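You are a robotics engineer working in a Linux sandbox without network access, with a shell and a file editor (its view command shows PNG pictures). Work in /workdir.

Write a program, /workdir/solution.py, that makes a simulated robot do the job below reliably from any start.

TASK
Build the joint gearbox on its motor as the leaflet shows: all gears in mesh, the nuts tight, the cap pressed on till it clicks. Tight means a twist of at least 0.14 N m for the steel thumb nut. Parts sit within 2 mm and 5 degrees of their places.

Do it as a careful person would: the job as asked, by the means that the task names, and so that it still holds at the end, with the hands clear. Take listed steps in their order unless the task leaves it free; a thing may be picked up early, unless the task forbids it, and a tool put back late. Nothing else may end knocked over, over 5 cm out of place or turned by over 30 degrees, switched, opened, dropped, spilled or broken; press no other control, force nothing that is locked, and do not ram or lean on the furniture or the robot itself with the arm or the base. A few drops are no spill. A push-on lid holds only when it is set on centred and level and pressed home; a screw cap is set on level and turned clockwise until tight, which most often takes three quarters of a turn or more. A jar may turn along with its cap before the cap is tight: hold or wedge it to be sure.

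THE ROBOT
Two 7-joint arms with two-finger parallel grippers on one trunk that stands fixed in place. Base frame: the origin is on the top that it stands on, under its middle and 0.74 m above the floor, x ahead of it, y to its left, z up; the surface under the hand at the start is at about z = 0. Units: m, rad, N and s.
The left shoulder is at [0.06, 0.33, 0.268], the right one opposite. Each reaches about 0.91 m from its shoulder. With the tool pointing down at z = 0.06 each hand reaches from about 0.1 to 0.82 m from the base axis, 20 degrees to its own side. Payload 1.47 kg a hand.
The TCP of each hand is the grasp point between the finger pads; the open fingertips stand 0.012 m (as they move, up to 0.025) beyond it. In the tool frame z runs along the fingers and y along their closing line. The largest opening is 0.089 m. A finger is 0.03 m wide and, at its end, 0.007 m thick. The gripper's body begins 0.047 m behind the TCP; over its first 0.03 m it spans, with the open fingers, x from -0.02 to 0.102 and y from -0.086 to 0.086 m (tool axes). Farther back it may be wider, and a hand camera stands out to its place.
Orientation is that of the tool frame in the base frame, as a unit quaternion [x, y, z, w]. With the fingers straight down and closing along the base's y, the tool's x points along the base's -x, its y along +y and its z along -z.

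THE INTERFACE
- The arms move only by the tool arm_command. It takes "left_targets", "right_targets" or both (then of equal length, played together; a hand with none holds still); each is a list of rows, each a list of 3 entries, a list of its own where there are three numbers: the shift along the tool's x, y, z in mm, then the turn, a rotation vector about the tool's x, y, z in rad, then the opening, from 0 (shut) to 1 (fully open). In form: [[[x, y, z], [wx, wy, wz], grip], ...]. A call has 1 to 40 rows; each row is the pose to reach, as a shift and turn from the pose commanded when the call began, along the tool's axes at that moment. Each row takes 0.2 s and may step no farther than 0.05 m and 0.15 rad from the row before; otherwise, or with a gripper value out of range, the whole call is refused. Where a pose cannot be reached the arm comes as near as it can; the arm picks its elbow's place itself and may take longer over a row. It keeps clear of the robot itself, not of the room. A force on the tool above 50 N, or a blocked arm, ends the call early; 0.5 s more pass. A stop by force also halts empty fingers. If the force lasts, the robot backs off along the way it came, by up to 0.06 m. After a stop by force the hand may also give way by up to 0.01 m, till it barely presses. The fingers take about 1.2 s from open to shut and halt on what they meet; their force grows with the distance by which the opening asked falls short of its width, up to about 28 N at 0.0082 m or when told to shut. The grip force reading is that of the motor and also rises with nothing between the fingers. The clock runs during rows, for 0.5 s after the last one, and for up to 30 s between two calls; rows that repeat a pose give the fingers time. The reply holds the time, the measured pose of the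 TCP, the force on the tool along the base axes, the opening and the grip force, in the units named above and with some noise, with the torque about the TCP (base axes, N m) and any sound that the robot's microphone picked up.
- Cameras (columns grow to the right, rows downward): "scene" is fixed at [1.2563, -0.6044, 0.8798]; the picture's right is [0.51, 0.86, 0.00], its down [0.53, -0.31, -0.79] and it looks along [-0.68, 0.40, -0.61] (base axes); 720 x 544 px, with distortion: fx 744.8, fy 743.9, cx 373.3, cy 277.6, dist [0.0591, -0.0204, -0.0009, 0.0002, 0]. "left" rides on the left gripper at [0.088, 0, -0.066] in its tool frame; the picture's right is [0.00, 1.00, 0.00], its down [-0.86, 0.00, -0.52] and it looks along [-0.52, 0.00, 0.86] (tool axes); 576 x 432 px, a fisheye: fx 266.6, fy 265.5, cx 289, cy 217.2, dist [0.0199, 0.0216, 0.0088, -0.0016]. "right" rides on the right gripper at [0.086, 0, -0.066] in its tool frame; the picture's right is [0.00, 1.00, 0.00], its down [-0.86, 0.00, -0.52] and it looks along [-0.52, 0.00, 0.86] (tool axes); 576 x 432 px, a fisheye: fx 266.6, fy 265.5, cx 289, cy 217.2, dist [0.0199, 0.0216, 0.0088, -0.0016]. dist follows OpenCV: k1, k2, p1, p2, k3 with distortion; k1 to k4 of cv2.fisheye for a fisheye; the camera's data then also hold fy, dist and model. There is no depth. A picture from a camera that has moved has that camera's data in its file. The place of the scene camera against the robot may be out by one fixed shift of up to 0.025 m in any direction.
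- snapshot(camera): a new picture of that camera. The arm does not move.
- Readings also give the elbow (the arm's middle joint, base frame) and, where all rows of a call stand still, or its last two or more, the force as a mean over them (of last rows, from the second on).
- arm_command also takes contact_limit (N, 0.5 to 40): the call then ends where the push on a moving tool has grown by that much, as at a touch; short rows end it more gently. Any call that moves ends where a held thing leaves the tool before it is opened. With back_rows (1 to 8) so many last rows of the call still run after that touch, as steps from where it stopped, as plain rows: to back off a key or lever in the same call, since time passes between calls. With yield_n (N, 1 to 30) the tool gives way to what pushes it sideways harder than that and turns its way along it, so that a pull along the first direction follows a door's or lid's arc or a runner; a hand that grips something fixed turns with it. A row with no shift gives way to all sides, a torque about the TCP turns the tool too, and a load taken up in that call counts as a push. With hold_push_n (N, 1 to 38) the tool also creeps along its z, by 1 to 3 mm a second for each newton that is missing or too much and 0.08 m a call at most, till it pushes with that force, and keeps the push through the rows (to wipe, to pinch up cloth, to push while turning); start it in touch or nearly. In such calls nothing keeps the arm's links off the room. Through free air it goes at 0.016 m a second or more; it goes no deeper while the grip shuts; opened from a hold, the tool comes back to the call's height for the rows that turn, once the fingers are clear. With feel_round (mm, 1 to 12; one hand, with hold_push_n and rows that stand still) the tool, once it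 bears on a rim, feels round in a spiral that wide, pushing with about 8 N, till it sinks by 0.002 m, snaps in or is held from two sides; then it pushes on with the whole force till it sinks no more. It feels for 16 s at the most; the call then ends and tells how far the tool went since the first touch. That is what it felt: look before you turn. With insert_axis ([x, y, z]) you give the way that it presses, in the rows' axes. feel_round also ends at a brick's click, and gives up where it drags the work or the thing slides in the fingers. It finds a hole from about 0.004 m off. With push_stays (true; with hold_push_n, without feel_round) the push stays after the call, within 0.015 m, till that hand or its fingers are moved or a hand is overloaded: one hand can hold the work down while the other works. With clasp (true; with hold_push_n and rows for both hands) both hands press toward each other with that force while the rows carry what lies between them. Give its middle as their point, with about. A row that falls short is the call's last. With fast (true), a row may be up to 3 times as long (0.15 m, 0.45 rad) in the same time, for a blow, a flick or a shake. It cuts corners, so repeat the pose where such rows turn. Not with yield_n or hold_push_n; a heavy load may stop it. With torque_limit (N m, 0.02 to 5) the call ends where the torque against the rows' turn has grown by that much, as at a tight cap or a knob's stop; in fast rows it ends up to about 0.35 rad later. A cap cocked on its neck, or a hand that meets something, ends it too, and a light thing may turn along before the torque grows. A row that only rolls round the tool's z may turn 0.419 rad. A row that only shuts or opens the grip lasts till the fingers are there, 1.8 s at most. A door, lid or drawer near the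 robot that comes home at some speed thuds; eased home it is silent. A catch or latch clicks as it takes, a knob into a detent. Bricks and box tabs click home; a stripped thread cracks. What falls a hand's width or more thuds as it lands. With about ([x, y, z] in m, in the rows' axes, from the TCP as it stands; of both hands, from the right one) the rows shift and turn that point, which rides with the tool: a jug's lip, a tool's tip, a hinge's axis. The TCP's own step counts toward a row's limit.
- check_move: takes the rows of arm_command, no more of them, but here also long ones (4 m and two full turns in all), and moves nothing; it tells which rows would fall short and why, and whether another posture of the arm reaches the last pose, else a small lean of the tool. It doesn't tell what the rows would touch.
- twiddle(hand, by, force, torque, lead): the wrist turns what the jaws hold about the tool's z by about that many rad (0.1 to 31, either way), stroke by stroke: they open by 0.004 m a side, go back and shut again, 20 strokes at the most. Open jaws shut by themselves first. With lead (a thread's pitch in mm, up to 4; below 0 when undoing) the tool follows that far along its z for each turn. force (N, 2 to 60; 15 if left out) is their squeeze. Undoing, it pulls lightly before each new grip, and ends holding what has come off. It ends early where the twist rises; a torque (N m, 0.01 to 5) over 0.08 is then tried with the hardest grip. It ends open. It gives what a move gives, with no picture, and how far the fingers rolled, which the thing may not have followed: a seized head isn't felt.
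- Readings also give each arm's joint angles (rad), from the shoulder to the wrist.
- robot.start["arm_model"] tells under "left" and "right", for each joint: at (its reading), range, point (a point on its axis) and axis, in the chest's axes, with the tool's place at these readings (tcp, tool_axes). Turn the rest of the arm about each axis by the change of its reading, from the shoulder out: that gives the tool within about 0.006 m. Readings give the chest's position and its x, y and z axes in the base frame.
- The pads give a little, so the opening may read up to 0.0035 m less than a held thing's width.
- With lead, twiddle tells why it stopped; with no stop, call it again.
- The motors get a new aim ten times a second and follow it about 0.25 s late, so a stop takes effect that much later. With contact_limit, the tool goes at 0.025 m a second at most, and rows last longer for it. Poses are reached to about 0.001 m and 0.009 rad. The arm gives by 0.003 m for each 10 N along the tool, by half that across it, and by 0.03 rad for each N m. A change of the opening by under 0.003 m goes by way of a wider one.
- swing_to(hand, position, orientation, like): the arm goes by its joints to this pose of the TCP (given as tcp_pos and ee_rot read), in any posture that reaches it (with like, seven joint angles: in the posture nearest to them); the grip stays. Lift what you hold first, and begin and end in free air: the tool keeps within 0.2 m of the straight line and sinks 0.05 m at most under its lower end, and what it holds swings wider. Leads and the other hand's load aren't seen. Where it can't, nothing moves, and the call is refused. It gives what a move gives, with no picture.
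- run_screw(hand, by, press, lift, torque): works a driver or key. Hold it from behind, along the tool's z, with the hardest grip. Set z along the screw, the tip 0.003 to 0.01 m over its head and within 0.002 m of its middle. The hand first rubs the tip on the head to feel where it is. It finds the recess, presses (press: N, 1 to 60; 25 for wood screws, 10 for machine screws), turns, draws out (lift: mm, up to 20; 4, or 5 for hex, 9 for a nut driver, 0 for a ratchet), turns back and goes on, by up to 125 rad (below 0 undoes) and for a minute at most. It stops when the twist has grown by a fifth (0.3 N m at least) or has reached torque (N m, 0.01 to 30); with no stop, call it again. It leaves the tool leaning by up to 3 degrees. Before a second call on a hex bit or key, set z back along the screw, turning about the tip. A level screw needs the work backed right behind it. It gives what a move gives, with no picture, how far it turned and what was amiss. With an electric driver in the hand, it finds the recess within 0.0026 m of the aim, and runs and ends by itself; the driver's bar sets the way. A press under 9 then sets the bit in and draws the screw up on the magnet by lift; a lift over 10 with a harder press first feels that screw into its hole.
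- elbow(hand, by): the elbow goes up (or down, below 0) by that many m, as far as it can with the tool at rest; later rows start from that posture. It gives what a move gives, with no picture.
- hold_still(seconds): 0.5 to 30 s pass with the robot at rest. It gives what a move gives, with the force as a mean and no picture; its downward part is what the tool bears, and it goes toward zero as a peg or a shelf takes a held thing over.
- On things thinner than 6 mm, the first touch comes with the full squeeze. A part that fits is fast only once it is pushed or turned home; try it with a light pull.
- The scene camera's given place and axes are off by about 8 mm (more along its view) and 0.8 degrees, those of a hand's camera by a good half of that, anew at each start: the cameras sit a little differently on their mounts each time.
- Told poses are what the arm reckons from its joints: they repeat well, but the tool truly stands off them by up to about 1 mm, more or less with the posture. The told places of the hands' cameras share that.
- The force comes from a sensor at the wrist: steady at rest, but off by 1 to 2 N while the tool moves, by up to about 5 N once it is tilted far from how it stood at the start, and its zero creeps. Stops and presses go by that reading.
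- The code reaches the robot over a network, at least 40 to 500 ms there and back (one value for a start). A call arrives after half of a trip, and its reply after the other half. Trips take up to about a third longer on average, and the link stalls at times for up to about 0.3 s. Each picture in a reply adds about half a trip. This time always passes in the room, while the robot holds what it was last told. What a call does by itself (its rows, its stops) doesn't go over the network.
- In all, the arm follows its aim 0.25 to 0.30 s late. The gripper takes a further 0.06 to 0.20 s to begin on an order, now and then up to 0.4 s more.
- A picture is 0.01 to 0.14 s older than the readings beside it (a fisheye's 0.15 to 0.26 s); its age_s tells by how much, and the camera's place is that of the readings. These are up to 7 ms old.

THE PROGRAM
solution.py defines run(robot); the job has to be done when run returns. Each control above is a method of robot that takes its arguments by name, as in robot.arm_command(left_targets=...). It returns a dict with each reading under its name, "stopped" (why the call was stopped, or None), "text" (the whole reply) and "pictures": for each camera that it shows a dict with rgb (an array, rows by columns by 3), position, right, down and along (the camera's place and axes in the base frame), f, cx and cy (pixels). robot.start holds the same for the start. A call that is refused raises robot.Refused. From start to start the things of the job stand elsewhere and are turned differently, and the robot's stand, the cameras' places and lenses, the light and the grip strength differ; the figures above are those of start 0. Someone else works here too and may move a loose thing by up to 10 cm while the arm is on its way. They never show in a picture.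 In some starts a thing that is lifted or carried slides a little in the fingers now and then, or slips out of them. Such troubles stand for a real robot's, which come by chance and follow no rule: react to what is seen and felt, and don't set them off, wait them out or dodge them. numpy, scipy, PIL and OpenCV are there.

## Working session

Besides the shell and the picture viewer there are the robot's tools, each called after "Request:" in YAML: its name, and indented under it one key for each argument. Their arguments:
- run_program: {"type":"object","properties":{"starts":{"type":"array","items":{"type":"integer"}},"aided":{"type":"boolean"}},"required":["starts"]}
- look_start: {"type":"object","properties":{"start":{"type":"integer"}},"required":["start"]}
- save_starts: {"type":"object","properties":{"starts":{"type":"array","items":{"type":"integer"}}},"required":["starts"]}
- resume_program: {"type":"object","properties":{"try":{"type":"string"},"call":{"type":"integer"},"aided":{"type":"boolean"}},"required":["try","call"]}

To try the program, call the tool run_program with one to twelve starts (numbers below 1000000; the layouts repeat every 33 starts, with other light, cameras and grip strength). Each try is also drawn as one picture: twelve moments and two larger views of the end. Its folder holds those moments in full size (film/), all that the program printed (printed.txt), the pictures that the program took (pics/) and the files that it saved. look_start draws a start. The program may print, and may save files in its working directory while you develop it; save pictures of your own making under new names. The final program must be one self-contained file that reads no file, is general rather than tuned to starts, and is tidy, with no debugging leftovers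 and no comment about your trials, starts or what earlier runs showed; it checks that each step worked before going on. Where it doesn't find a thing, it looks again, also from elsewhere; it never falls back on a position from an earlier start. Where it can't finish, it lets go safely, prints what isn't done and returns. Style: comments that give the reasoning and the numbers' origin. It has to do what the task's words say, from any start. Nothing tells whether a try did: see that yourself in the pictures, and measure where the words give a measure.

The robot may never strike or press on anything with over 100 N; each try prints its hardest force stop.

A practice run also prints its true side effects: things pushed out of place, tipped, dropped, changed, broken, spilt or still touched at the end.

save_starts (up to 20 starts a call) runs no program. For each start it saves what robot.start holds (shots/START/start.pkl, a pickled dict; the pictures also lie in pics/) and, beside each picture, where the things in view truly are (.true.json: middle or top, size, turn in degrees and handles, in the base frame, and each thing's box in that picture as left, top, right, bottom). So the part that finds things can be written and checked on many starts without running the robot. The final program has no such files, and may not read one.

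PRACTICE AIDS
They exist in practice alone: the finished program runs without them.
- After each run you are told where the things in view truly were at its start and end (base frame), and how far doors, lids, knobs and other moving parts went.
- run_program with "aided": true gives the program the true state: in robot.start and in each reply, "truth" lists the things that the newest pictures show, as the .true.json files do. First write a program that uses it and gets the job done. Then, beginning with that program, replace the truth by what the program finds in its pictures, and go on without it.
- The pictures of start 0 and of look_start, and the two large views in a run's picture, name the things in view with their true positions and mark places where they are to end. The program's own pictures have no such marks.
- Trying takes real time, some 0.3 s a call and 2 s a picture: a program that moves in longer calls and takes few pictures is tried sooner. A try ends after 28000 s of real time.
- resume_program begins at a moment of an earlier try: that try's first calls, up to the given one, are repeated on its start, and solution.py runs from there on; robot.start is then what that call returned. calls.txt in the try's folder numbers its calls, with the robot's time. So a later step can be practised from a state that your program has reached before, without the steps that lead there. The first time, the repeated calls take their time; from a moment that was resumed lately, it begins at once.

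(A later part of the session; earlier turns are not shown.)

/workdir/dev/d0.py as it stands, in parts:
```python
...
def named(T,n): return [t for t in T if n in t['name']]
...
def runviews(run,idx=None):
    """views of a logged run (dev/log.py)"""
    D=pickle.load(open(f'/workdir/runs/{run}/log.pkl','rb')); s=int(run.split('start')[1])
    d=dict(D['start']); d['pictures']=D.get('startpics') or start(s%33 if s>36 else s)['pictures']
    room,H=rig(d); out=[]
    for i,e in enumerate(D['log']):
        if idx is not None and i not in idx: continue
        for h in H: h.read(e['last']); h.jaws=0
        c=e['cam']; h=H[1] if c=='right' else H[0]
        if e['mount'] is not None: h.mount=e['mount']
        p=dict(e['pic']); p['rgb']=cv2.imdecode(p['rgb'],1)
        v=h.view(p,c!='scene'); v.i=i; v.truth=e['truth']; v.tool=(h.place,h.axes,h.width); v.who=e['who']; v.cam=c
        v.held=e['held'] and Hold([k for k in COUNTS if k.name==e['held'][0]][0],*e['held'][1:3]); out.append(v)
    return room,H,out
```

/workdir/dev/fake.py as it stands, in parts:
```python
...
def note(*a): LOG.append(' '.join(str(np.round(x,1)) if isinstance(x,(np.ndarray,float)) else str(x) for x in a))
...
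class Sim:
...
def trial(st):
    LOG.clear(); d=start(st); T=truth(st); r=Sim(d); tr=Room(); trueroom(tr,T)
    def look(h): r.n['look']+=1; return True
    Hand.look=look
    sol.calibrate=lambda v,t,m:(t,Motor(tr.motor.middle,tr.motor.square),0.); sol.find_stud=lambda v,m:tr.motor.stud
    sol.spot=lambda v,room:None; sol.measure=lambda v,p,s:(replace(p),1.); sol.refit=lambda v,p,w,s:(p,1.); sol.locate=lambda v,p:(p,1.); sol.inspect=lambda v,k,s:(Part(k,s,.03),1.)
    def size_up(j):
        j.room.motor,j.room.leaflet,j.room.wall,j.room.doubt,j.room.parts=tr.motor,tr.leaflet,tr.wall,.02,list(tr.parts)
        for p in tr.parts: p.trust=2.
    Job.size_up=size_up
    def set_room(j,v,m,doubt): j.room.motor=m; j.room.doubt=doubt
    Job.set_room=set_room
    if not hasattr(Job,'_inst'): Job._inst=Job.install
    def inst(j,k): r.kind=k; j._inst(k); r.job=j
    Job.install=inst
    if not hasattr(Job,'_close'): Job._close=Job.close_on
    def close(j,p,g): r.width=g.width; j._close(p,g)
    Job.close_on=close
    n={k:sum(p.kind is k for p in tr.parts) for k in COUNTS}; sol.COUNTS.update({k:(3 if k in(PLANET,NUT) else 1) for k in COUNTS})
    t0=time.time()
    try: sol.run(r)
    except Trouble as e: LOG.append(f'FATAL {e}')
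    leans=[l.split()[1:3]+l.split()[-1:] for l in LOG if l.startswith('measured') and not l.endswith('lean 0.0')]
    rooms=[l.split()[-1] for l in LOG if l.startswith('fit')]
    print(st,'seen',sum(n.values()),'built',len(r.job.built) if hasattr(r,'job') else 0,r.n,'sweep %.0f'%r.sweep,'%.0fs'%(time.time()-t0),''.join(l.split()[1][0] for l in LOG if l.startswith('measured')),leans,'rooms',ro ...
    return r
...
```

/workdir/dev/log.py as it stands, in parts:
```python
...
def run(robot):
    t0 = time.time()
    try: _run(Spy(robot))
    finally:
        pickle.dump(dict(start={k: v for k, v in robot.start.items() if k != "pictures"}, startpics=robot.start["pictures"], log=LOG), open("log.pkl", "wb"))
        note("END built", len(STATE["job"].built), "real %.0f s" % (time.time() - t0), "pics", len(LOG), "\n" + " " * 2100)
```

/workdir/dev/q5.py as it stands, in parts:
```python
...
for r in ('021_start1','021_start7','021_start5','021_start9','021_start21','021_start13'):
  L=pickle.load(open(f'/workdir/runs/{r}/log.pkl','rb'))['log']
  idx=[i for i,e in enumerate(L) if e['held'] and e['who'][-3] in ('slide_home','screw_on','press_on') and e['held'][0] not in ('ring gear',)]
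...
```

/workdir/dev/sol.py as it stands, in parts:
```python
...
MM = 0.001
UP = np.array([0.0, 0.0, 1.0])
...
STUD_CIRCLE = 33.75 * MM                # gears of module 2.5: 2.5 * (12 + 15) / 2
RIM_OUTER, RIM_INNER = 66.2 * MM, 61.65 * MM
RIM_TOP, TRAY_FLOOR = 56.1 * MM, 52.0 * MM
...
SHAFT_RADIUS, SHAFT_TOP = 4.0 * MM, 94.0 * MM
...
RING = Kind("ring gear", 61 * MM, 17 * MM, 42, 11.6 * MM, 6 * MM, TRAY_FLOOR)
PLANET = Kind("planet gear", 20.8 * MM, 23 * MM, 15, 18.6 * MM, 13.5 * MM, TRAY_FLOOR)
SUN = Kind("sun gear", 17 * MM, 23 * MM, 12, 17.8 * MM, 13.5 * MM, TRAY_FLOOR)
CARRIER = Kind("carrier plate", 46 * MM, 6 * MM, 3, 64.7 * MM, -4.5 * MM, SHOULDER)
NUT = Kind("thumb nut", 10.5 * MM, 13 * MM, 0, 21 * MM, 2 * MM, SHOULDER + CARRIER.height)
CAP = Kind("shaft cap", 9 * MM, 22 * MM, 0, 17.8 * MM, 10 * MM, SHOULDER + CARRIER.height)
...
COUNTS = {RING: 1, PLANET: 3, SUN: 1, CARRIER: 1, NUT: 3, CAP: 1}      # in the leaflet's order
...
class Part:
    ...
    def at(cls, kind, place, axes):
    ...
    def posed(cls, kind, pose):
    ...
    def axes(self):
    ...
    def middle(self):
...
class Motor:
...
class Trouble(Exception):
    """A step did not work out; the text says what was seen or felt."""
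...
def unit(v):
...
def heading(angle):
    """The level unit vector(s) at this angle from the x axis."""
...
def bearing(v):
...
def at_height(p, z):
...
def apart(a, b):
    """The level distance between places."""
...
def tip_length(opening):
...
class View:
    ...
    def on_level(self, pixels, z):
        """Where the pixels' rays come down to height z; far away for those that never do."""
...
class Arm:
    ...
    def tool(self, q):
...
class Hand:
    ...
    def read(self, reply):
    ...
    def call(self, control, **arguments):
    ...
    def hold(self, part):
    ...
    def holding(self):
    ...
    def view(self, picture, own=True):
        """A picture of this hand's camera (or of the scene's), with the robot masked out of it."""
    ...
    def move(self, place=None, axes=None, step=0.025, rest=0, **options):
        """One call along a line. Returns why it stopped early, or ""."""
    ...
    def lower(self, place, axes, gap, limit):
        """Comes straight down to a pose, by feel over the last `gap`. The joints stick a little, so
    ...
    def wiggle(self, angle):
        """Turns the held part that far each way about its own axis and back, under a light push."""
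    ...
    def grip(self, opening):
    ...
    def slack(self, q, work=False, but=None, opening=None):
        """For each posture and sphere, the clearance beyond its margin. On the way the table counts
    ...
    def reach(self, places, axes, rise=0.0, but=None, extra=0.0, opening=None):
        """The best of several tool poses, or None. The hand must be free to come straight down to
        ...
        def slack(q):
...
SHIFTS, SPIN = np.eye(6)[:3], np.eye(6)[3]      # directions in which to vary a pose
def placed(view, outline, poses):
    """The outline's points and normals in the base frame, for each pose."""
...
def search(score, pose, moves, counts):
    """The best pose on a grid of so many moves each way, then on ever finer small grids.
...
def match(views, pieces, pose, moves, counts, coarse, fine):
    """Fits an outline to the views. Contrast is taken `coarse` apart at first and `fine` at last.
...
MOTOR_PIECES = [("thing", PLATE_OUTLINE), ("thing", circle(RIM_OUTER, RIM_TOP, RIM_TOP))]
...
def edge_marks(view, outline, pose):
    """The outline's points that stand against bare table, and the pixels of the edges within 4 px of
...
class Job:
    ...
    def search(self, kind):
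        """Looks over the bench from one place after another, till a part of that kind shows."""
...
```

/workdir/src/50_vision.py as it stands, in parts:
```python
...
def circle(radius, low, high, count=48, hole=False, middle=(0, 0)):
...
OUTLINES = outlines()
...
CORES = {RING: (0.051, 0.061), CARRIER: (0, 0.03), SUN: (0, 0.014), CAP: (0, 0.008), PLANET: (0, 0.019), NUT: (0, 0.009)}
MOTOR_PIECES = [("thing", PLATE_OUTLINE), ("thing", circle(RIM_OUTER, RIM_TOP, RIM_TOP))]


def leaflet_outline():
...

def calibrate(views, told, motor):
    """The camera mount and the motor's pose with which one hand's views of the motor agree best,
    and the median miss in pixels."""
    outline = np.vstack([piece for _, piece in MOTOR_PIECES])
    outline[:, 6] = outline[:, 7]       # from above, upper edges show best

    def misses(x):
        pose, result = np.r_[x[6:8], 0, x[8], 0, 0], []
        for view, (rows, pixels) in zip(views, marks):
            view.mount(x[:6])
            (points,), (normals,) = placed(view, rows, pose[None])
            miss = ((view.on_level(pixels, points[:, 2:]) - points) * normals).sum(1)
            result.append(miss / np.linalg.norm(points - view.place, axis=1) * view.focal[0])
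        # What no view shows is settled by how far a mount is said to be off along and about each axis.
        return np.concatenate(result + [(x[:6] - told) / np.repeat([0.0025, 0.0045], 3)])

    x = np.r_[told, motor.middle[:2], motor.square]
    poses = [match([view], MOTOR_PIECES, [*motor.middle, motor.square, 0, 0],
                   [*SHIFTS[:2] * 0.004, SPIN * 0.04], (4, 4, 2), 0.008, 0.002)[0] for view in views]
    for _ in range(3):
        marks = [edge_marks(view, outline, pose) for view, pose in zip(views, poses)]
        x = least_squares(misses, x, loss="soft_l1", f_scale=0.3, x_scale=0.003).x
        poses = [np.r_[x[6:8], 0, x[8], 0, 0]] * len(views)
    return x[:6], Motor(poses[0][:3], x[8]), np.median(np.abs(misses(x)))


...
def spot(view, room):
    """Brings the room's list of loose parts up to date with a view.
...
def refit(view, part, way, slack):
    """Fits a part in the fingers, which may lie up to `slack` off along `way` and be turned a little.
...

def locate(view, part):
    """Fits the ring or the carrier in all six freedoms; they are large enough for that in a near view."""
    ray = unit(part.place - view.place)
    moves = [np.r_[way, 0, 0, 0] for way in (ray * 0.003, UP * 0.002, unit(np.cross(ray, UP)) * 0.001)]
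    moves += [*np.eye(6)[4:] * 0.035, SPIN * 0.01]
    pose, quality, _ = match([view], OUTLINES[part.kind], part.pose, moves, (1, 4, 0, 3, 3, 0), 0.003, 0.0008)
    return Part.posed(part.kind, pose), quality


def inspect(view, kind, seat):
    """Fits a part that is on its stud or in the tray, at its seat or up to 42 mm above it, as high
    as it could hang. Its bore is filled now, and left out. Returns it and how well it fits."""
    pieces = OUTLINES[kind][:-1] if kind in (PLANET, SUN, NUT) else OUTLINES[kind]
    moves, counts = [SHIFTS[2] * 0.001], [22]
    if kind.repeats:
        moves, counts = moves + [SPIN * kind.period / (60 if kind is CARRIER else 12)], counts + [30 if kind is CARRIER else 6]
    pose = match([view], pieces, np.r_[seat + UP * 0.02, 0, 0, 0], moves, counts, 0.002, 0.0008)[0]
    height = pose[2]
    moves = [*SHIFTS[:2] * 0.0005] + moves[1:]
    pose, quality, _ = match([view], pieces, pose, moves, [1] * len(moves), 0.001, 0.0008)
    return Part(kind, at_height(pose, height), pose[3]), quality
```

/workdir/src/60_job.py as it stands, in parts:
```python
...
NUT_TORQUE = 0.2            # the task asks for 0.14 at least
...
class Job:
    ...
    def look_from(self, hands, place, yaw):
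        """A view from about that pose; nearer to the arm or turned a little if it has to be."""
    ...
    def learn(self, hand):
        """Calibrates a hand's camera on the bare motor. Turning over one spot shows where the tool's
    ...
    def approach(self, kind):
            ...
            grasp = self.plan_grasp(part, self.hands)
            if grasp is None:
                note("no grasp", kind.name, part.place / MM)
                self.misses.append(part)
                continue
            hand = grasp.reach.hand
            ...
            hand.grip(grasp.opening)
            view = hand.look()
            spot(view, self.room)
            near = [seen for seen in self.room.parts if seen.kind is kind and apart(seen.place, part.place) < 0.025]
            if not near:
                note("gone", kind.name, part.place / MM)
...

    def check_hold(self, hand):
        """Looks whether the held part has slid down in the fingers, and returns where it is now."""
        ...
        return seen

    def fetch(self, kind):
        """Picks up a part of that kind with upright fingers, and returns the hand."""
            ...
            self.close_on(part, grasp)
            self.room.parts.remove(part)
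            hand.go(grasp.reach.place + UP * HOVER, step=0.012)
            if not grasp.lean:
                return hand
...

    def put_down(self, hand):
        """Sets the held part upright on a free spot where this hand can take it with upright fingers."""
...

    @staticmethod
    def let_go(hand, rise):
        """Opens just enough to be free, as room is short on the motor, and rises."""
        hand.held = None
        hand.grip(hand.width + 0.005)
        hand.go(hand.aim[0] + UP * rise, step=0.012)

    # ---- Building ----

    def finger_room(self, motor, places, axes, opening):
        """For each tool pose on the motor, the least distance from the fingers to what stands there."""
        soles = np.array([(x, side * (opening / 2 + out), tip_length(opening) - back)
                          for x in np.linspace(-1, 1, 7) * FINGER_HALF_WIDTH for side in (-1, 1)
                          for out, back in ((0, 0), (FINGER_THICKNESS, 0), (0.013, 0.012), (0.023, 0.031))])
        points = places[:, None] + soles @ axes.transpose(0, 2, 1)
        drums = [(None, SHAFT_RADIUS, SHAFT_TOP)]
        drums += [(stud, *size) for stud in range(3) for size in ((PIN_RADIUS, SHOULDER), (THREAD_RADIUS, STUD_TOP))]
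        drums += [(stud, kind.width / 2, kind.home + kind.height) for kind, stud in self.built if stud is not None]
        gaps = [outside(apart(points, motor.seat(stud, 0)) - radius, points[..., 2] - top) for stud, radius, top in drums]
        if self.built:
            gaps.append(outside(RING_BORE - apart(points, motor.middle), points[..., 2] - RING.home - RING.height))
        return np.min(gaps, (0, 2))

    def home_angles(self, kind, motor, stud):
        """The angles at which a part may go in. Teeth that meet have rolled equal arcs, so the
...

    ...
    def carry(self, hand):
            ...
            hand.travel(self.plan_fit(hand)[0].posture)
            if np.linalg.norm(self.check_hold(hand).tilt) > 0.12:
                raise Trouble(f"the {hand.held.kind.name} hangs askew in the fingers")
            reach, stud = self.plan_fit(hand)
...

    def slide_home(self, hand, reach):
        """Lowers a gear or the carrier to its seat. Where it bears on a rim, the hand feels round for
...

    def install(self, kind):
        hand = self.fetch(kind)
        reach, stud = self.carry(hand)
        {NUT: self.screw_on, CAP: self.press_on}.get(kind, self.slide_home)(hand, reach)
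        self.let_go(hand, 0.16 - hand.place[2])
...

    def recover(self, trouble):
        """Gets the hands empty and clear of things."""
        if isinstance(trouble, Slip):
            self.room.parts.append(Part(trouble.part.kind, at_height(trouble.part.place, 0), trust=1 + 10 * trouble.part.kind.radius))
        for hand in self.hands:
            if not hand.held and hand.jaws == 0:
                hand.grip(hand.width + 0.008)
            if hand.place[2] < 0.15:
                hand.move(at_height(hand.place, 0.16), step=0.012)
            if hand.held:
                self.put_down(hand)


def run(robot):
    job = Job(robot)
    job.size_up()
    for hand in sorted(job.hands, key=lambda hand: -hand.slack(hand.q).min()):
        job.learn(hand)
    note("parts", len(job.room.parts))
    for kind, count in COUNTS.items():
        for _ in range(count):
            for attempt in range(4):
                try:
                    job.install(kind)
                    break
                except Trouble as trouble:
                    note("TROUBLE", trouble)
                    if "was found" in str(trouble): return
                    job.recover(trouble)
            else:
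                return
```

```bash
cd /workdir/dev; python - <<'E'
import glob,re
for f in sorted(glob.glob('/workdir/runs/021*/printed.txt')):
    L=open(f).read().splitlines(); out=[]; kind=None; first=False
    for l in L:
        w=l.split()
        if len(w)>2 and w[1]=='fit': kind=w[2]; first=True
        if first and len(w)>2 and w[1]=='high':
            v=re.findall(r'\[(.*)\]',l)[0].split(); out.append(kind[0]+':'+v[2]); first=False
    print(f[14:25],' '.join(out), [l.split('[')[1][:-2] for l in L if 'calibrated' in l][1::2])
E
cat > q6.py <<'E'
from d0 import *
np.set_printoptions(precision=1)
outline = np.vstack([piece for _, piece in MOTOR_PIECES]); outline[:, 6] = outline[:, 7]
def track(view,motor):
    pose=match([view], MOTOR_PIECES, [*motor.middle, motor.square, 0, 0],[*SHIFTS[:2] * 0.003, SPIN * 0.04], (3, 3, 1), 0.006, 0.002)
    q=pose[1:]; pose=pose[0]; p0=pose.copy()
    for _ in range(2):
        rows,pixels=edge_marks(view,outline,pose)
        def misses(x):
            (points,), (normals,) = placed(view, rows, np.r_[x[:2],0,x[2],0,0][None])
            return ((view.on_level(pixels, points[:, 2:]) - points) * normals).sum(1)/MM
        r=least_squares(misses,pose[[0,1,3]],loss='soft_l1',f_scale=.2,x_scale=.003); pose=np.r_[r.x[:2],0,r.x[2],0,0]
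    return pose,p0,len(rows),np.median(np.abs(r.fun)),q
for r in sys.argv[1:]:
  L=pickle.load(open(f'/workdir/runs/{r}/log.pkl','rb'))['log']
  idx=[i for i,e in enumerate(L) if e['who'][-3]=='carry' or e['who'][-2]=='install']
  for v in runviews(r,idx)[2]:
    t=named(v.truth,'motor')[0]; m=Motor(np.array(t['centre'])*[1,1,0],np.radians(t['yaw']))
    p,p0,n,miss,q=track(v,m); print(r[9:],v.i,v.cam[0],v.held.kind.name[:4] if v.held else '-   ',t['centre'][:2],(p[:2]-m.middle[:2])/MM,'%.1f'%np.degrees(p[3]-m.square),'tool',((p[:3]-m.middle)@v.tool[1]/MM)[:2],n,'%.2f'%miss,'q %.2f %.2f'%q)
E
python q6.py 021_start13 021_start21
```

```text
021_start1/ r:0.1 p:0.3 p:0.4 p:0.1 ['-1.8  1.2 -5.5 -6.9 -5.8 -0.6', ' 1.1  1.2  0.7  5.  10.3  0.6']
021_start13 r:2.8 p:0.4 p:0.1 p:0.2 s:0.1 c:14.3 ['-0.2 -0.5  1.4 -5.2  5.4  1. ', ' 1.9  2.9 -4.4 -3.5 -1.8 -1.2']
021_start2/ r:0.2 p:-0. [' 1.8 -2.1  7.9 -2.7  2.1  0.5', '-3.4  0.  -2.9 -3.6 -1.4 -0.5']
021_start21 r:-0.1 p:0.1 p:-0. p:0. s:41.5 s:41.8 s:-0. ['-1.9  0.2 -3.  -1.4  6.1  1.7', '-0.1  2.8  5.6  4.4  8.1  1.2']
021_start24 r:0.5 p:24. p:-0.1 p:23.5 p:23.6 [' 2.6 -2.3  1.1  2.1  3.1  0.5', ' 1.6 -2.8 -6.8 -7.3 -1.8 -1. ']
021_start27 r:0.6 p:0.2 p:23.5 p:15.5 p:0.3 p:23.4 ['-4.1  1.6  0.2 -3.8 -1.5 -0.3', ' 3.4  0.5  1.5 -0.1 -1.3 -1. ']
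021_start29 r:0.2 p:23.4 [' 3.5  4.9 -8.1  3.2  3.9  0.7', '-1.   2.6  3.9  1.7  5.2  1.4']
021_start3/ r:-0.3 p:-0.2 p:0. p:0.2 [' 3.   0.7 -2.9  2.3  4.6  0.6', '-1.9 -0.1  1.7 -7.7  7.2  1.6']
021_start4/ r:2.9 ['-0.8 -2.6 -4.3 -5.9 -0.7 -0.2', ' 1.8  3.7  2.5 -0.8 -3.1 -1.8']
021_start5/ r:0.3 p:15. p:0.4 p:0.6 ['-2.3 -4.3 -0.  -4.7 16.6  1.5', '-5.8 -0.  -3.6 -2.3 -4.2 -0.8']
021_start7/ r:3.4 p:13.6 p:0.3 [' 0.5 -2.2  5.9 -6.5  1.   0.4', ' 1.8 -1.4  1.5  1.3  0.6  0.1']
021_start9/ r:0.1 p:0.2 [' 1.6 -2.8 -3.8 -7.6 -0.2 -0.5', '-4.9  0.6  5.2 -5.1  2.8  1.7']
13 14 l ring [0.53, 0.03] [ 0.4 -1.2] -0.3 tool [0.7 1. ] 46 0.23 q 0.49 0.94
13 17 l -    [0.53, 0.03] [ 0.4 -0.8] -0.4 tool [0.6 0.6] 41 0.18 q 0.42 0.95
13 20 l plan [0.53, 0.03] [ 0.5 -0.9] -0.3 tool [-1.   0.3] 42 0.33 q 0.48 0.84
13 24 l plan [0.53, 0.03] [ 0.2 -1.1] -0.7 tool [-1.1  0. ] 44 0.34 q 0.48 0.83
13 28 l plan [0.53, 0.03] [ 0.1 -1.2] -0.4 tool [-1.2 -0.1] 44 0.19 q 0.49 0.85
13 30 l -    [0.53, 0.03] [ 0.2 -1.1] -0.4 tool [-1.1  0. ] 42 0.27 q 0.48 0.86
13 33 l plan [0.53, 0.03] [-0.  -0.7] -0.3 tool [0.3 0.7] 47 0.37 q 0.52 0.84
13 35 l -    [0.53, 0.03] [-0.2 -0.7] -0.4 tool [0.1 0.8] 46 0.23 q 0.55 0.83
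13 45 r plan [0.53, 0.03] [-0.1 -0.8] -0.1 tool [ 0.4 -0.6] 47 0.18 q 0.55 0.83
13 47 r -    [0.53, 0.03] [ 0.1 -1. ] -0.3 tool [ 0.4 -1. ] 46 0.13 q 0.53 0.83
13 50 r sun  [0.53, 0.03] [-0.7 -0.4] -0.2 tool [-0.  -0.8] 49 0.32 q 0.48 0.93
13 55 r -    [0.53, 0.03] [-0.4 -0.4] -0.2 tool [-0.1 -0.5] 47 0.31 q 0.48 0.93
13 63 r carr [0.53, 0.03] [-0.6 -0.4] -0.3 tool [-0.7 -0.3] 42 0.19 q 0.43 0.98
13 66 r -    [0.53, 0.03] [-0.5 -0.5] -0.3 tool [-0.7 -0.2] 45 0.26 q 0.44 1.00
13 69 l thum [0.53, 0.03] [-0.2 -0.4] -0.4 tool [-0.   0.4] 46 0.22 q 0.56 0.78
13 71 l -    [0.53, 0.03] [ 0.5 -0.4] -0.5 tool [ 0.6 -0.2] 39 0.23 q 0.43 0.85
13 74 r thum [0.53, 0.03] [-0.3 -1. ] -0.5 tool [-0.9  0.5] 45 0.42 q 0.49 0.84
13 76 r -    [0.53, 0.03] [-0.3 -0.8] -0.5 tool [-0.9  0.2] 45 0.28 q 0.49 0.88
13 81 r thum [0.53, 0.03] [ 0.3 -0.7] 0.0 tool [-0.3 -0.7] 44 0.31 q 0.51 0.80
13 83 r -    [0.53, 0.029] [-0.8  0.1] -0.4 tool [-0.6  0.5] 47 0.22 q 0.44 0.98
13 86 r shaf [0.53, 0.029] [-0.5  0.1] -0.3 tool [-0.1 -0.5] 45 0.25 q 0.47 0.93
13 92 r shaf [0.528, 0.029] [-0.1 -0.4] -0.2 tool [-0.4  0.1] 46 0.34 q 0.47 0.93
13 95 r -    [0.528, 0.029] [-0.3 -0.2] -0.2 tool [-0.3 -0.1] 46 0.33 q 0.46 0.94
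21 14 l ring [0.37, -0.03] [0.  0.7] -0.5 tool [-0.7  0.1] 52 0.37 q 0.54 0.92
21 16 l -    [0.37, -0.03] [0.3 0.7] -0.8 tool [-0.7 -0.2] 46 0.42 q 0.45 0.92
21 21 l plan [0.37, -0.03] [0.2 0.6] -0.5 tool [-0.6 -0.1] 46 0.44 q 0.51 0.84
21 27 l -    [0.37, -0.03] [0.2 0.6] -0.5 tool [-0.6 -0. ] 45 0.47 q 0.47 0.84
21 30 l plan [0.37, -0.03] [-0.6  0.4] 0.0 tool [-0.3 -0.6] 46 0.17 q 0.56 0.83
21 32 l -    [0.37, -0.03] [-0.5  0.2] -0.0 tool [-0.4 -0.4] 45 0.28 q 0.54 0.82
21 35 l plan [0.37, -0.03] [0.2 0.8] 1.0 tool [-0.   0.8] 50 0.55 q 0.50 0.84
21 37 l -    [0.37, -0.03] [0.3 0.3] -0.1 tool [-0.1  0.4] 46 0.44 q 0.51 0.82
21 40 r sun  [0.37, -0.03] [0.2 0.9] 0.5 tool [ 0.9 -0.2] 49 0.46 q 0.48 0.92
21 44 r sun  [0.37, -0.03] [0.3 0.8] 0.4 tool [ 0.8 -0.1] 50 0.35 q 0.47 0.92
21 49 r sun  [0.37, -0.03] [-0.1  1.5] -0.2 tool [1.4 0.7] 34 0.29 q 0.43 0.92
21 54 r sun  [0.37, -0.03] [-0.1  1.1] -0.1 tool [1.  0.5] 45 0.28 q 0.46 0.91
```

```bash
cd /workdir/dev; cat > q7.py <<'E'
import sys,re; args=sys.argv[1:]; sys.argv=sys.argv[:1]
from q6 import *
for r in args:
  L=pickle.load(open(f'/workdir/runs/{r}/log.pkl','rb'))['log']; cal={}
  for l in open(f'/workdir/runs/{r}/printed.txt'):
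      if 'calibrated' in l: cal[l.split()[2]]=(np.array(re.findall(r'\[(.*?)\]',l)[1].split(),float)*MM,np.radians(float(l.split()[-2])))
  idx=[i for i,e in enumerate(L) if e['who'][-3]=='carry' and i+1<len(L) and L[i+1]['who'][-3] in('slide_home','screw_on','press_on')]
  for v in runviews(r,idx)[2]:
    k=v.held.kind
    if k is RING: continue
    m=Motor(*cal[v.cam]); p,p0,n,miss,q=track(v,m); a=v.tool[1]
    e=L[v.i+1]; P=np.array(e['last'][v.cam+'_tcp_pos']); A=Rotation.from_quat(e['last'][v.cam+'_ee_rot']).as_matrix(); foot=P+A@e['held'][1]
    j=v.i+1
    while j+1<len(L) and L[j+1]['who'][-3]==e['who'][-3]: j+=1
    f=L[j]; P2=np.array(f['last'][v.cam+'_tcp_pos']); A2=Rotation.from_quat(f['last'][v.cam+'_ee_rot']).as_matrix(); foot2=P2+A2@e['held'][1]
    def off(foot,m):
        S=[m.middle+STUD_CIRCLE*heading(m.square+i*np.pi/6)*(k in(PLANET,NUT)) for i in range(12)]; s=min(S,key=lambda s:apart(s,foot)); return ((foot-s)@a/MM)[:2]
    m1=Motor(p[:3],m.square)
    print(r[9:].ljust(2),v.i,v.cam[0],k.name[:4],'high %5.1f'%((foot[2]-k.home)/MM),'vs cal',off(foot,m),'vs view',off(foot,m1),'| end high %5.1f'%((foot2[2]-k.home)/MM),off(foot2,m),off(foot2,m1),'F',(np.array(f['last'][v.cam+'_force'])@a)[:2])
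E
python q7.py 021_start{24,27,29,21,13,5,7,1} | sed 's/  */ /g'
```

```text
24 22 l plan high 24.0 vs cal [-0.6 -0.3] vs view [-0.4 -0.5] | end high 0.4 [0.1 0.1] [ 0.3 -0.1] F [-0.3 0.7]
24 28 l plan high 0.0 vs cal [ 0.1 -0.6] vs view [ 1. -0.7] | end high 0.0 [ 0.1 -0.6] [ 1. -0.7] F [-0.1 -0.2]
24 32 l plan high -0.1 vs cal [ 0.8 -0.2] vs view [1.4 0.1] | end high -0.2 [1.3 0. ] [1.9 0.3] F [-0.2 -0.5]
24 41 l plan high 23.4 vs cal [-0.6 -0. ] vs view [-0. 0.1] | end high -0.1 [ 0.4 -0.4] [ 1. -0.3] F [-0.4 -0.1]
24 46 l plan high 23.5 vs cal [-0.4 0.5] vs view [-0.1 0.5] | end high 0.1 [0.8 0.1] [1.1 0.2] F [-0.3 -0. ]
27 23 r plan high 0.3 vs cal [0.3 0.2] vs view [0.6 0.3] | end high 0.3 [0.3 0.2] [0.6 0.3] F [ 0.5 -2.6]
27 27 r plan high 0.2 vs cal [0.1 0.2] vs view [0.5 0.3] | end high 0.2 [0.1 0.2] [0.5 0.3] F [0.2 0.2]
27 31 r plan high 0.2 vs cal [0.4 0.2] vs view [ 0.6 -0.2] | end high 0.2 [0.4 0.2] [ 0.6 -0.2] F [-0.2 1.5]
27 36 r plan high 23.5 vs cal [-0.1 -0.3] vs view [0.9 0.3] | end high -0.5 [ 0.3 -0.7] [ 1.3 -0.1] F [ 0.3 -0.3]
27 45 r plan high 15.5 vs cal [-1.3 -0.7] vs view [-0.6 -0.3] | end high -0.2 [-0.4 -0.6] [ 0.3 -0.2] F [ 1.4 -2.1]
27 54 r plan high 0.3 vs cal [ 0.1 -0.3] vs view [1. 0.3] | end high -0.2 [ 0.2 -0.2] [1.2 0.4] F [-0.3 0.2]
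27 63 r plan high 23.4 vs cal [-0.2 -0.2] vs view [0.6 0.1] | end high -0.3 [-0.4 -1.2] [ 0.4 -0.9] F [-0.1 0.2]
29 19 l plan high 0.3 vs cal [ 0.6 -0.2] vs view [ 0.2 -0.2] | end high 0.3 [ 0.6 -0.2] [ 0.2 -0.2] F [0.2 0.5]
29 23 l plan high 23.4 vs cal [0.2 0.2] vs view [0.4 0.3] | end high 0.1 [0.7 0.4] [0.8 0.5] F [ 0.6 -0.7]
21 21 l plan high 0.1 vs cal [0.3 0.1] vs view [0.7 0.3] | end high -0.2 [-0.2 0.3] [0.3 0.6] F [0.2 0.2]
21 30 l plan high -0.0 vs cal [0.2 0.2] vs view [0.6 0.6] | end high -0.0 [0.2 0.2] [0.6 0.6] F [2.8 0.1]
21 35 l plan high 0.1 vs cal [-0.3 -0. ] vs view [-0.2 -0.8] | end high 0.1 [-0.3 -0. ] [-0.2 -0.8] F [ 0.1 -0.3]
21 40 r sun high -0.3 vs cal [-0.8 -0.1] vs view [-0.8 -0.4] | end high -0.3 [-0.8 -0.1] [-0.8 -0.4] F [ 0.2 -0.3]
21 44 r sun high 41.5 vs cal [ 0.7 -0.1] vs view [ 0.7 -0.5] | end high -0.5 [-1.7 0.6] [-1.7 0.2] F [ 0.2 -0.5]
21 49 r sun high 41.8 vs cal [0.2 0. ] vs view [-0.2 -0.3] | end high -0.2 [-0.9 -0.6] [-1.3 -0.9] F [0.1 1.4]
21 54 r sun high -0.0 vs cal [ 0.1 -0.1] vs view [-0. -0.1] | end high -0.0 [ 0.1 -0.1] [ 0. -0.2] F [ 0.5 -0.3]
13 20 l plan high 0.1 vs cal [ 0.2 -0.1] vs view [ 0.1 -0.2] | end high 0.1 [ 0.2 -0.1] [ 0.1 -0.2] F [-0.1 -0.1]
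13 24 l plan high 0.0 vs cal [ 0.4 -0.2] vs view [0.4 0.1] | end high 0.0 [ 0.4 -0.2] [0.4 0.1] F [-0.3 0. ]
13 28 l plan high 0.4 vs cal [-0.4 0.4] vs view [-0.2 0.8] | end high 0.4 [-0.4 0.4] [-0.2 0.8] F [ 0.1 -0.1]
13 33 l plan high 0.1 vs cal [-0.5 -0.2] vs view [ 0.1 -0.2] | end high 0.1 [-0.5 -0.2] [ 0.1 -0.2] F [0.4 0.1]
13 45 r plan high 0.2 vs cal [-0.1 0.1] vs view [0.1 0.5] | end high 0.2 [-0.1 0.1] [0.1 0.5] F [-0.8 -0.3]
13 50 r sun high 0.1 vs cal [-0.2 0.3] vs view [-0.3 0.5] | end high -0.0 [0.1 0.3] [-0.1 0.4] F [-0.2 -0.5]
13 63 r carr high 14.3 vs cal [-0. -0.5] vs view [-0. -0.3] | end high -3.9 [-1.9 -1.4] [-1.9 -1.3] F [-2.6 0. ]
13 69 l thum high 5.5 vs cal [ 0.3 -0.8] vs view [ 1.2 -0.6] | end high 5.5 [ 0.3 -0.8] [ 1.2 -0.6] F [-2.7 -0.4]
13 74 r thum high 5.8 vs cal [0.8 0.5] vs view [ 1. -0.1] | end high 5.8 [0.8 0.5] [ 1. -0.1] F [-1.7 0.3]
13 81 r thum high 5.3 vs cal [ 0.4 -0.3] vs view [ 1.1 -0.1] | end high 5.3 [ 0.4 -0.3] [ 1.1 -0.1] F [ 1.5 -1.4]
13 86 r shaf high 1.0 vs cal [ 0.4 -0.3] vs view [ 0.7 -0.5] | end high 1.4 [ 0.2 -0.2] [ 0.5 -0.3] F [1. 0.1]
13 92 r shaf high 11.1 vs cal [-0.3 -0.4] vs view [1.3 0.5] | end high 1.3 [-0.5 -1.3] [ 1. -0.3] F [-0. 0.1]
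5 23 l plan high 15.0 vs cal [ 0.4 -0.9] vs view [ 0.9 -1. ] | end high -0.1 [ 0.4 -0.4] [ 1. -0.5] F [-1.2 -0.8]
5 28 l plan high 0.4 vs cal [0.9 0.2] vs view [ 1.2 -0.1] | end high 0.3 [1. 0.3] [1.3 0. ] F [-0.2 -0.4]
5 37 l plan high 0.6 vs cal [0.7 0.1] vs view [ 1. -0.1] | end high 0.4 [0.7 0.2] [ 1. -0.] F [ 0.5 -0.2]
7 22 l plan high 0.0 vs cal [-0.4 0.4] vs view [ 0.2 -0.2] | end high 0.0 [-0.4 0.4] [ 0.2 -0.2] F [ 0.5 -0.1]
7 26 l plan high 13.6 vs cal [-0.3 0.1] vs view [ 0.5 -0.2] | end high -0.2 [-0.2 0.1] [ 0.6 -0.2] F [-1.4 0.6]
7 31 l plan high 0.3 vs cal [-0. -0.1] vs view [ 0.6 -0.2] | end high 0.1 [0. 0.1] [0.7 0.1] F [-0. 0.5]
1 19 l plan high 0.3 vs cal [-0.4 0.3] vs view [-0.4 -0.1] | end high 0.2 [-0.4 0.3] [-0.4 -0.1] F [-0.4 0.5]
1 24 l plan high 0.4 vs cal [0.3 0.3] vs view [0.5 0. ] | end high -0.4 [-0.2 0.3] [ 0.1 -0. ] F [-0.1 -0. ]
1 35 l plan high 0.1 vs cal [ 0.3 -0.2] vs view [ 0.2 -0.5] | end high 0.0 [-0. -0.1] [-0. -0.4] F [-0.3 0. ]
```

```bash
cd /workdir/dev; cat > q8.py <<'E'
import pickle,sys,glob,numpy as np,re
for f in sorted(sum([glob.glob(f'/workdir/runs/{p}*/log.pkl') for p in sys.argv[1:]],[])):
    D=pickle.load(open(f,'rb')); L=D['log']; txt=open(f[:-7]+'printed.txt').read().splitlines()
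    ev=[(float(l.split()[0][1:]),l) for l in txt if re.search('TROUBLE.*(slipped|closed on|met some|not in the middle)',l)]
    for t,l in ev:
        before=[e for e in L if e['last']['t']<t and e['who'][-3] in('close_on','approach') or e['last']['t']<t and e['who'][-2] in('close_on','approach')][-1]
        name=[n for n in('ring','planet','sun','carrier','nut','cap') if n in l.split('TROUBLE')[1].replace('during','')][0]
        tcp=np.array(before['last'][before['cam']+'_tcp_pos'])
        B=[x for x in before['truth'] if name in x['name']]; b=min(B,key=lambda x:np.linalg.norm(np.array(x['centre'])-tcp)) if B else None
        known=[np.array(x['centre']) for e in L if e['last']['t']<t for x in e['truth'] if name in x['name']]
        new=None
        for e in L:
            if e['last']['t']>t and new is None:
                for x in e['truth']:
                    if name in x['name'] and min(np.linalg.norm(np.array(x['centre'])-k) for k in known)>.0015: new=x
        m=[x for e in L for x in e['truth'] if 'motor' in x['name']][0]['centre'][:2]
        print(f[14:25],'t%d'%t,'dt %.1f'%(t-before['last']['t']),l.split('TROUBLE')[1][:38],'from',b and b['centre'][:2],'to',new and (new['centre'],new['tilt']),'motor',m)
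E
python q8.py 021; cat ../runs/021_start13/calls.txt | awk '$2>296 && $2<308' | paste - - - -
```

```text
021_start1/ t275 dt 2.7  the planet gear slipped out of the fi from [0.268, -0.016] to ([0.272, -0.016, 0.012], 0) motor [0.396, -0.141]
021_start13 t306 dt 4.3  the planet gear slipped out of the fi from [0.231, 0.092] to ([0.282, 0.092, 0.012], 0) motor [0.53, 0.03]
021_start13 t435 dt 2.4  the carrier plate slipped out of the  from [0.772, 0.043] to ([0.761, 0.036, 0.017], 0) motor [0.53, 0.03]
021_start27 t92 dt 2.0  the ring gear slipped out of the fing from [0.217, 0.085] to ([0.229, 0.083, 0.009], 0) motor [0.43, 0.03]
021_start27 t112 dt 2.5  the ring gear slipped out of the fing from [0.217, 0.084] to ([0.229, 0.083, 0.009], 0) motor [0.43, 0.03]
021_start3/ t461 dt 6.0  the planet gear slipped out of the fi from [0.191, -0.09] to ([0.233, -0.003, 0.012], 0) motor [0.28, 0.12]
021_start3/ t487 dt 2.6  the planet gear slipped out of the fi from [0.233, -0.003] to None motor [0.28, 0.12]
021_start4/ t95 dt 3.0  the ring gear slipped out of the fing from [0.258, 0.108] to ([0.325, 0.073, 0.009], 0) motor [0.53, 0.03]
021_start4/ t112 dt 9.0  what the fingers closed on was not as from [0.257, 0.108] to ([0.325, 0.073, 0.009], 0) motor [0.53, 0.03]
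021_start4/ t189 dt 5.4  the planet gear slipped out of the fi from [0.134, 0.061] to ([0.307, 0.124, 0.012], 0) motor [0.53, 0.03]
021_start5/ t148 dt 5.3  the planet gear slipped out of the fi from [0.469, 0.519] to ([0.49, 0.449, 0.012], 0) motor [0.38, 0.22]
021_start7/ t137 dt 7.9  what the fingers closed on was not as from [0.604, 0.431] to ([0.508, 0.444, 0.012], 0) motor [0.354, 0.099]
021_start9/ t118 dt 7.7  what the fingers closed on was not as from [0.312, -0.179] to ([0.322, -0.127, 0.012], 0) motor [0.53, 0.03]
206 299.0 s arm_command	207 300.6 s arm_command	208 301.7 s hold_still	209 301.7 s snapshot
210 304.0 s arm_command	211 306.4 s swing_to	212 307.6 s arm_command	
```

```bash
cd /workdir; python - <<'E'
def sub(f,a,b,n=1):
    s=open(f).read(); assert s.count(a)>=1,(f,a); open(f,'w').write(s.replace(a,b) if n==0 else s.replace(a,b,n))
def between(f,a,b,new):
    s=open(f).read(); i=s.index(a); j=s.index(b,i) if b else len(s); open(f,'w').write(s[:i]+new+s[j:])
f='src/50_vision.py'
between(f,"def locate(","def inspect(",'''def locate(view, part, pivot):
    """Fits the ring or the carrier, which may have slid down and tipped about the pads at `pivot`."""
    tips = [np.r_[np.cross(axis, part.place - pivot), 0, axis[:2]] * 0.035 for axis in np.eye(3)[:2]]
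    moves, counts = [SHIFTS[2] * 0.002] + tips, [5, 3, 3]
    if part.kind is RING:       # nothing but friction keeps it from turning through the fingers
        moves, counts = moves + [*SHIFTS[:2] * 0.001, SPIN * 0.01], counts + [0, 0, 0]
    pose, quality, _ = match([view], OUTLINES[part.kind], part.pose, moves, counts, 0.003, 0.0008)
    return Part.posed(part.kind, pose), quality


''')
sub(f,"def calibrate(",'''def track_motor(view, motor):
    """The motor's pose in one near view, good to about 1 mm, and how well it fits."""
    def misses(x):
        (points,), (normals,) = placed(view, rows, np.r_[x[:2], 0, x[2], 0, 0][None])
        return ((view.on_level(pixels, points[:, 2:]) - points) * normals).sum(1) / MM

    pose, quality, _ = match([view], MOTOR_PIECES, [*motor.middle, motor.square, 0, 0],
                             [*SHIFTS[:2] * 0.003, SPIN * 0.04], (3, 3, 2), 0.006, 0.002)
    rows, pixels = edge_marks(view, MOTOR_EDGES, pose)
    if len(rows) < 20:
        return motor, 0.0
    x = least_squares(misses, pose[[0, 1, 3]], loss="soft_l1", f_scale=0.2, x_scale=0.003).x
    return Motor(at_height(x, 0), x[2], motor.stud + x[2] - motor.square), quality


def calibrate(''')
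sub(f,'''    outline = np.vstack([piece for _, piece in MOTOR_PIECES])
    outline[:, 6] = outline[:, 7]       # from above, upper edges show best

''','')
sub(f,"marks = [edge_marks(view, outline, pose)","marks = [edge_marks(view, MOTOR_EDGES, pose)")
sub(f,'''("thing", circle(RIM_OUTER, RIM_TOP, RIM_TOP))]
''','''("thing", circle(RIM_OUTER, RIM_TOP, RIM_TOP))]
MOTOR_EDGES = np.vstack([piece for _, piece in MOTOR_PIECES])[:, [0, 1, 2, 3, 4, 5, 7, 7]]      # the upper ones show best
''')
f='src/60_job.py'
between(f,"    def check_hold(","    def fetch(",'''    @staticmethod
    def check_hold(hand, view):
        """Sees whether the held part has slid down in the fingers, and returns where it is now."""
        part = hand.holding()
        pads = hand.place + hand.axes[:, 2] * (tip_length(hand.width) - 0.004)
        seen, quality = locate(view, part, pads) if part.kind in (RING, CARRIER) else refit(view, part, UP, 0.012)
        note("hold", (seen.place - part.place) @ hand.axes / MM, "spin", np.degrees(seen.angle - part.angle), "tilt", np.degrees(seen.tilt), quality)
        if quality < 0.15:
            raise Trouble(f"the {part.kind.name} has shifted in the fingers")
        hand.hold(seen)
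        return seen

    def check_motor(self, hand, view):
        """The motor stands loose, so sideways pushes can shift it."""
        motor, quality = track_motor(view, hand.motor)
        shift, spin = motor.middle - hand.motor.middle, motor.square - hand.motor.square
        note("motor", shift / MM, np.degrees(spin), quality)
        if quality > 0.3 and (np.linalg.norm(shift) > 0.0018 or abs(spin) > 0.035):
            spin *= abs(spin) > 0.02        # less than that is the fit's own error
            for each in self.hands:
                each.motor = Motor(each.motor.middle + shift, each.motor.square + spin, each.motor.stud + spin)
            self.room.motor, self.ring_angle = hand.motor, self.ring_angle + spin

''')
sub(f,'''            if np.linalg.norm(self.check_hold(hand).tilt) > 0.12:
''','''            view = hand.look()
            self.check_motor(hand, view)
            if np.linalg.norm(self.check_hold(hand, view).tilt) > 0.12:
''')
between(f,"    def slide_home(","    def install(",'''    def lay_in(self, hand, reach):
        """Lowers the ring into the tray or the carrier over the studs. The hand's own height would not
        tell one that has slid in the fingers from one that hangs, so the camera does."""
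        kind = hand.held.kind
        first_touch = RIM_TOP if kind is RING else SHAFT_TOP
        hand.lower(reach.place - UP * 0.0005, reach.axes, first_touch - kind.home + 0.012, limit=8)
        for _ in range(5):
            part = self.check_hold(hand, hand.look())
            high, slant = part.place[2] - kind.home, np.linalg.norm(part.tilt)
            note("high", high / MM, np.degrees(slant), (hand.place - reach.place) / MM)
            if high + slant * kind.radius < 0.0026:     # the rim stands 4.1 mm over the tray's floor
                return
            if kind is RING and slant > 0.02:       # one side is in the tray; that way lies the room for the other
                hand.move(hand.aim[0] + unit(at_height(part.axes[:, 2], 0)) * 0.0015, step=0.001, contact_limit=8)
            else:
                hand.move(rest=1, hold_push_n=3, feel_round=4)
            hand.move(hand.aim[0] - UP * max(hand.holding().place[2] - kind.home + 0.001, 0), step=0.002, contact_limit=8)
        raise Trouble(f"the {kind.name} stays {high / MM:.0f} mm above its seat")

    @staticmethod
    def mesh(hand, reach):
        """Lowers a planet or the sun into mesh. Where it bears on its post, the hand feels round for the
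        bore; where teeth bear on teeth, it turns the gear to and fro. That is 10 mm or more above the
        seat, so a stop below is the seat itself, reached early by a gear that has slid in the fingers."""
        kind = hand.held.kind
        hand.lower(reach.place - UP * 0.0005, reach.axes, SHAFT_TOP - kind.home + 0.012, limit=8)
        for attempt in range(6):
            high = hand.place[2] - reach.place[2]
            note("high", high / MM, (hand.place - reach.place) / MM)
            if high < (0.008 if attempt else 0.002):
                return
            if high < RING.height + 0.003:
                hand.wiggle(kind.period / 2)
            else:
                hand.move(rest=1, hold_push_n=3, feel_round=4)
            hand.move(at_height(hand.aim[0], reach.place[2] - 0.0005), step=0.002, contact_limit=8)
        raise Trouble(f"the {kind.name} stays {high / MM:.0f} mm above its seat")

    def screw_on(self, hand, reach):
        """Sets a nut on its stud and turns it down till it is tight. Its thread, of pitch 1 mm,
        begins 5.5 mm above its seat; the stud's top is 11 mm above it."""
        hand.lower(reach.place + UP * 0.005, reach.axes, 0.016, limit=3)
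        hand.move(rest=3, hold_push_n=4)
        for _ in range(3):
            nut = self.check_hold(hand, hand.look())
            note("nut high", (nut.place[2] - NUT.home) / MM, (hand.place - reach.place) / MM)
            if nut.place[2] < NUT.home + 0.008:
                break
            hand.move(rest=1, hold_push_n=4, feel_round=3)
        else:
            raise Trouble("the nut did not find its stud")
        hand.held = None
        hand.grip(hand.width + 0.005)
        axis, rolled = hand.place, 0
        for _ in range(9):
            # The tool follows the lead only roughly, so the fingertips are set by the head's lower edge anew.
            foot = NUT.home + max(0.0055 - rolled / (2 * np.pi) * MM, 0)
            hand.move(at_height(hand.aim[0], foot + 0.005 + tip_length(NUT.width)), step=0.005)
            reply = hand.call(self.robot.twiddle, hand=hand.side, by=11, lead=1.0, torque=NUT_TORQUE)
            hand.aim, hand.jaws = (hand.place, hand.axes), hand.width
            rolled += reply.get("fingers rolled", 0)
            note("twiddle", (hand.place - axis)[:2] / MM, (hand.place[2] - tip_length(NUT.width) - foot) / MM, (reply["stopped"] or "")[:60], rolled)
            if "torque asked" in (reply["stopped"] or ""):
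                return
        raise Trouble("the nut did not come tight")

    @staticmethod
    def press_on(hand, reach):
        """Pushes the cap onto the shaft; it clicks at about 17 N, in its last millimetre."""
        hand.sounds = ""
        high = hand.lower(reach.place, reach.axes, SHAFT_TOP - CAP.home + 0.012, limit=5)
        note("cap high", high / MM)
        for _ in range(2):
            if high > 0.006:        # on the shaft's top, 12 mm above its seat
                hand.move(rest=1, hold_push_n=3, feel_round=4)
            hand.move(at_height(hand.aim[0], reach.place[2] - 0.012), step=0.001, contact_limit=24)
            high = hand.place[2] - reach.place[2]
            note("cap", (hand.place - reach.place) / MM, hand.sounds)
            if "snap" in hand.sounds:
                return
            hand.move(hand.aim[0] + UP * 0.003)
        raise Trouble("the cap did not click")

''')
sub(f,"{NUT: self.screw_on, CAP: self.press_on}.get(kind, self.slide_home)(hand, reach)","""{RING: self.lay_in, PLANET: self.mesh, SUN: self.mesh, CARRIER: self.lay_in,
         NUT: self.screw_on, CAP: self.press_on}[kind](hand, reach)""")
between(f,"    def recover(",None,'''    def recover(self, trouble):
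        """Gets the hands empty and clear of things, and looks for what has been dropped."""
        for hand in self.hands:
            if not hand.held and hand.jaws == 0:
                hand.grip(hand.width + 0.008)
            if hand.place[2] < 0.15:
                hand.move(at_height(hand.place, 0.16), step=0.012)
            if hand.held:
                self.put_down(hand)
        if isinstance(trouble, Slip):
            middle = (self.lifted_at + trouble.part.place) / 2
            for yaw in bearing(self.room.motor.middle - middle) + np.array([0, 2, -2]):
                view = self.look_from(self.hands, at_height(middle, 0.25), yaw)
                if view:
                    spot(view, self.room)


def run(robot):
    job = Job(robot)
    job.size_up()
    for hand in sorted(job.hands, key=lambda hand: -hand.slack(hand.q).min()):
        job.learn(hand)
    note("parts", len(job.room.parts))
    for kind, count in COUNTS.items():
        for _ in range(count):
            trouble = None
            for attempt in range(6):
                try:
                    if trouble:
                        job.recover(trouble)
                    job.install(kind)
                    break
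                except Trouble as new:
                    note("TROUBLE", new)
                    trouble = new
                    if "was found" in str(trouble): return
            else:
                return


''')
sub(f,"            self.room.parts.remove(part)\n","            self.room.parts.remove(part)\n            self.lifted_at = part.place\n")
sub('dev/log.py',''', "\\n" + " " * 2100)''',')')
E
dev/mk.sh dev/log.py; cd dev; sed -i 's/sol.locate=lambda v,p:(p,1.);/sol.locate=lambda v,p,x:(p,1.); sol.track_motor=lambda v,m:(m,1.);/' fake.py; OMP_NUM_THREADS=1 python fake.py 0 3 | cut -c1-150
cat > q4.py <<'E'
from d0 import *
np.set_printoptions(precision=1)
for r in sys.argv[1:]:
  L=pickle.load(open(f'/workdir/runs/{r}/log.pkl','rb'))['log']
  idx=[i for i,e in enumerate(L) if e['held'] and e['held'][0][:4] in('ring','carr')]; first=None
  for v in runviews(r,idx)[2]:
    p,a,w=v.tool; k=v.held.kind
    if v.who[-3]=='carry': first=v.held
    part=Part.at(k,p+a@first.place,a@first.axes)
    f,q=locate(v,part,p+a[:,2]*(tip_length(w)-.004)); t=named(v.truth,k.name)[0]
    print(r[9:],v.i,k.name[:4],(f.place-part.place)@a/MM,'z %.1f true %.1f'%(f.middle[2]/MM,t['centre'][2]/MM),'tilt %.1f true'%np.degrees(np.linalg.norm(f.tilt)),t['tilt'],'q %.2f'%q)
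E
python q4.py 021_start{13,4,7,1,2,5,9} | paste - -
```

```text
0 seen 10 built 10 {'swing': 53, 'rows': 644, 'look': 59} sweep 53 2s llllllrrrrr [['right', 'thumb', '-0.4']] rooms ['3.1', '2.1', '2.7', '3.5', '2.5
3 seen 10 built 10 {'swing': 63, 'rows': 805, 'look': 65} sweep 69 2s rllllllllrllll [['left', 'planet', '-0.7'], ['left', 'planet', '-0.7'], ['left',
13 14 ring [-0.4 -0.4  0.6] z 129.7 true 130.0 tilt 0.5 true 0 q 0.67	13 15 ring [ 0.  -0.   1.1] z 62.9 true 64.0 tilt 1.4 true 1 q 0.51
13 16 ring [-0.1 -0.2  1. ] z 59.9 true 61.0 tilt 1.2 true 0 q 0.54	13 63 carr [ 0.2 -0.   2. ] z 123.5 true 126.0 tilt 1.9 true 0 q 0.64
13 64 carr [ 0.2 -0.   1.4] z 95.7 true 97.0 tilt 3.8 true 1 q 0.66	13 65 carr [ 0.  -0.1  0.9] z 78.0 true 79.0 tilt 1.1 true 0 q 0.65
4 18 ring [ 0.  -0.8  0.4] z 129.6 true 130.0 tilt 0.8 true 0 q 0.72	4 19 ring [ 0.5 -0.4  0.8] z 62.8 true 63.0 tilt 1.9 true 1 q 0.53
4 20 ring [ 0.5 -0.4  0.5] z 61.0 true 62.0 tilt 1.0 true 1 q 0.57	7 14 ring [-0.6  0.5  0.5] z 130.1 true 130.0 tilt 0.2 true 0 q 0.70
7 15 ring [-0.   0.   0.2] z 64.3 true 64.0 tilt 0.6 true 0 q 0.44	7 16 ring [-0.1  0.1 -0.1] z 60.6 true 61.0 tilt 0.6 true 0 q 0.50
1 14 ring [-0.3  0.2 -0. ] z 130.4 true 130.0 tilt 0.2 true 0 q 0.73	1 15 ring [-0.5  0.2  0. ] z 61.0 true 61.0 tilt 0.4 true 0 q 0.57
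2 14 ring [ 1.3 -0.1  3.4] z 127.2 true 127.0 tilt 2.0 true 2 q 0.71	2 15 ring [1.1 0.  3.7] z 60.4 true 61.0 tilt 0.4 true 0 q 0.54
5 14 ring [0.3 0.4 0.1] z 130.1 true 130.0 tilt 0.5 true 0 q 0.72	5 15 ring [-0.1  0.6  0. ] z 60.9 true 61.0 tilt 0.4 true 0 q 0.56
9 14 ring [-0.9  0.2  0.3] z 130.6 true 131.0 tilt 0.3 true 0 q 0.72	9 15 ring [-1.   0.4  0.5] z 60.4 true 61.0 tilt 0.3 true 0 q 0.56
```

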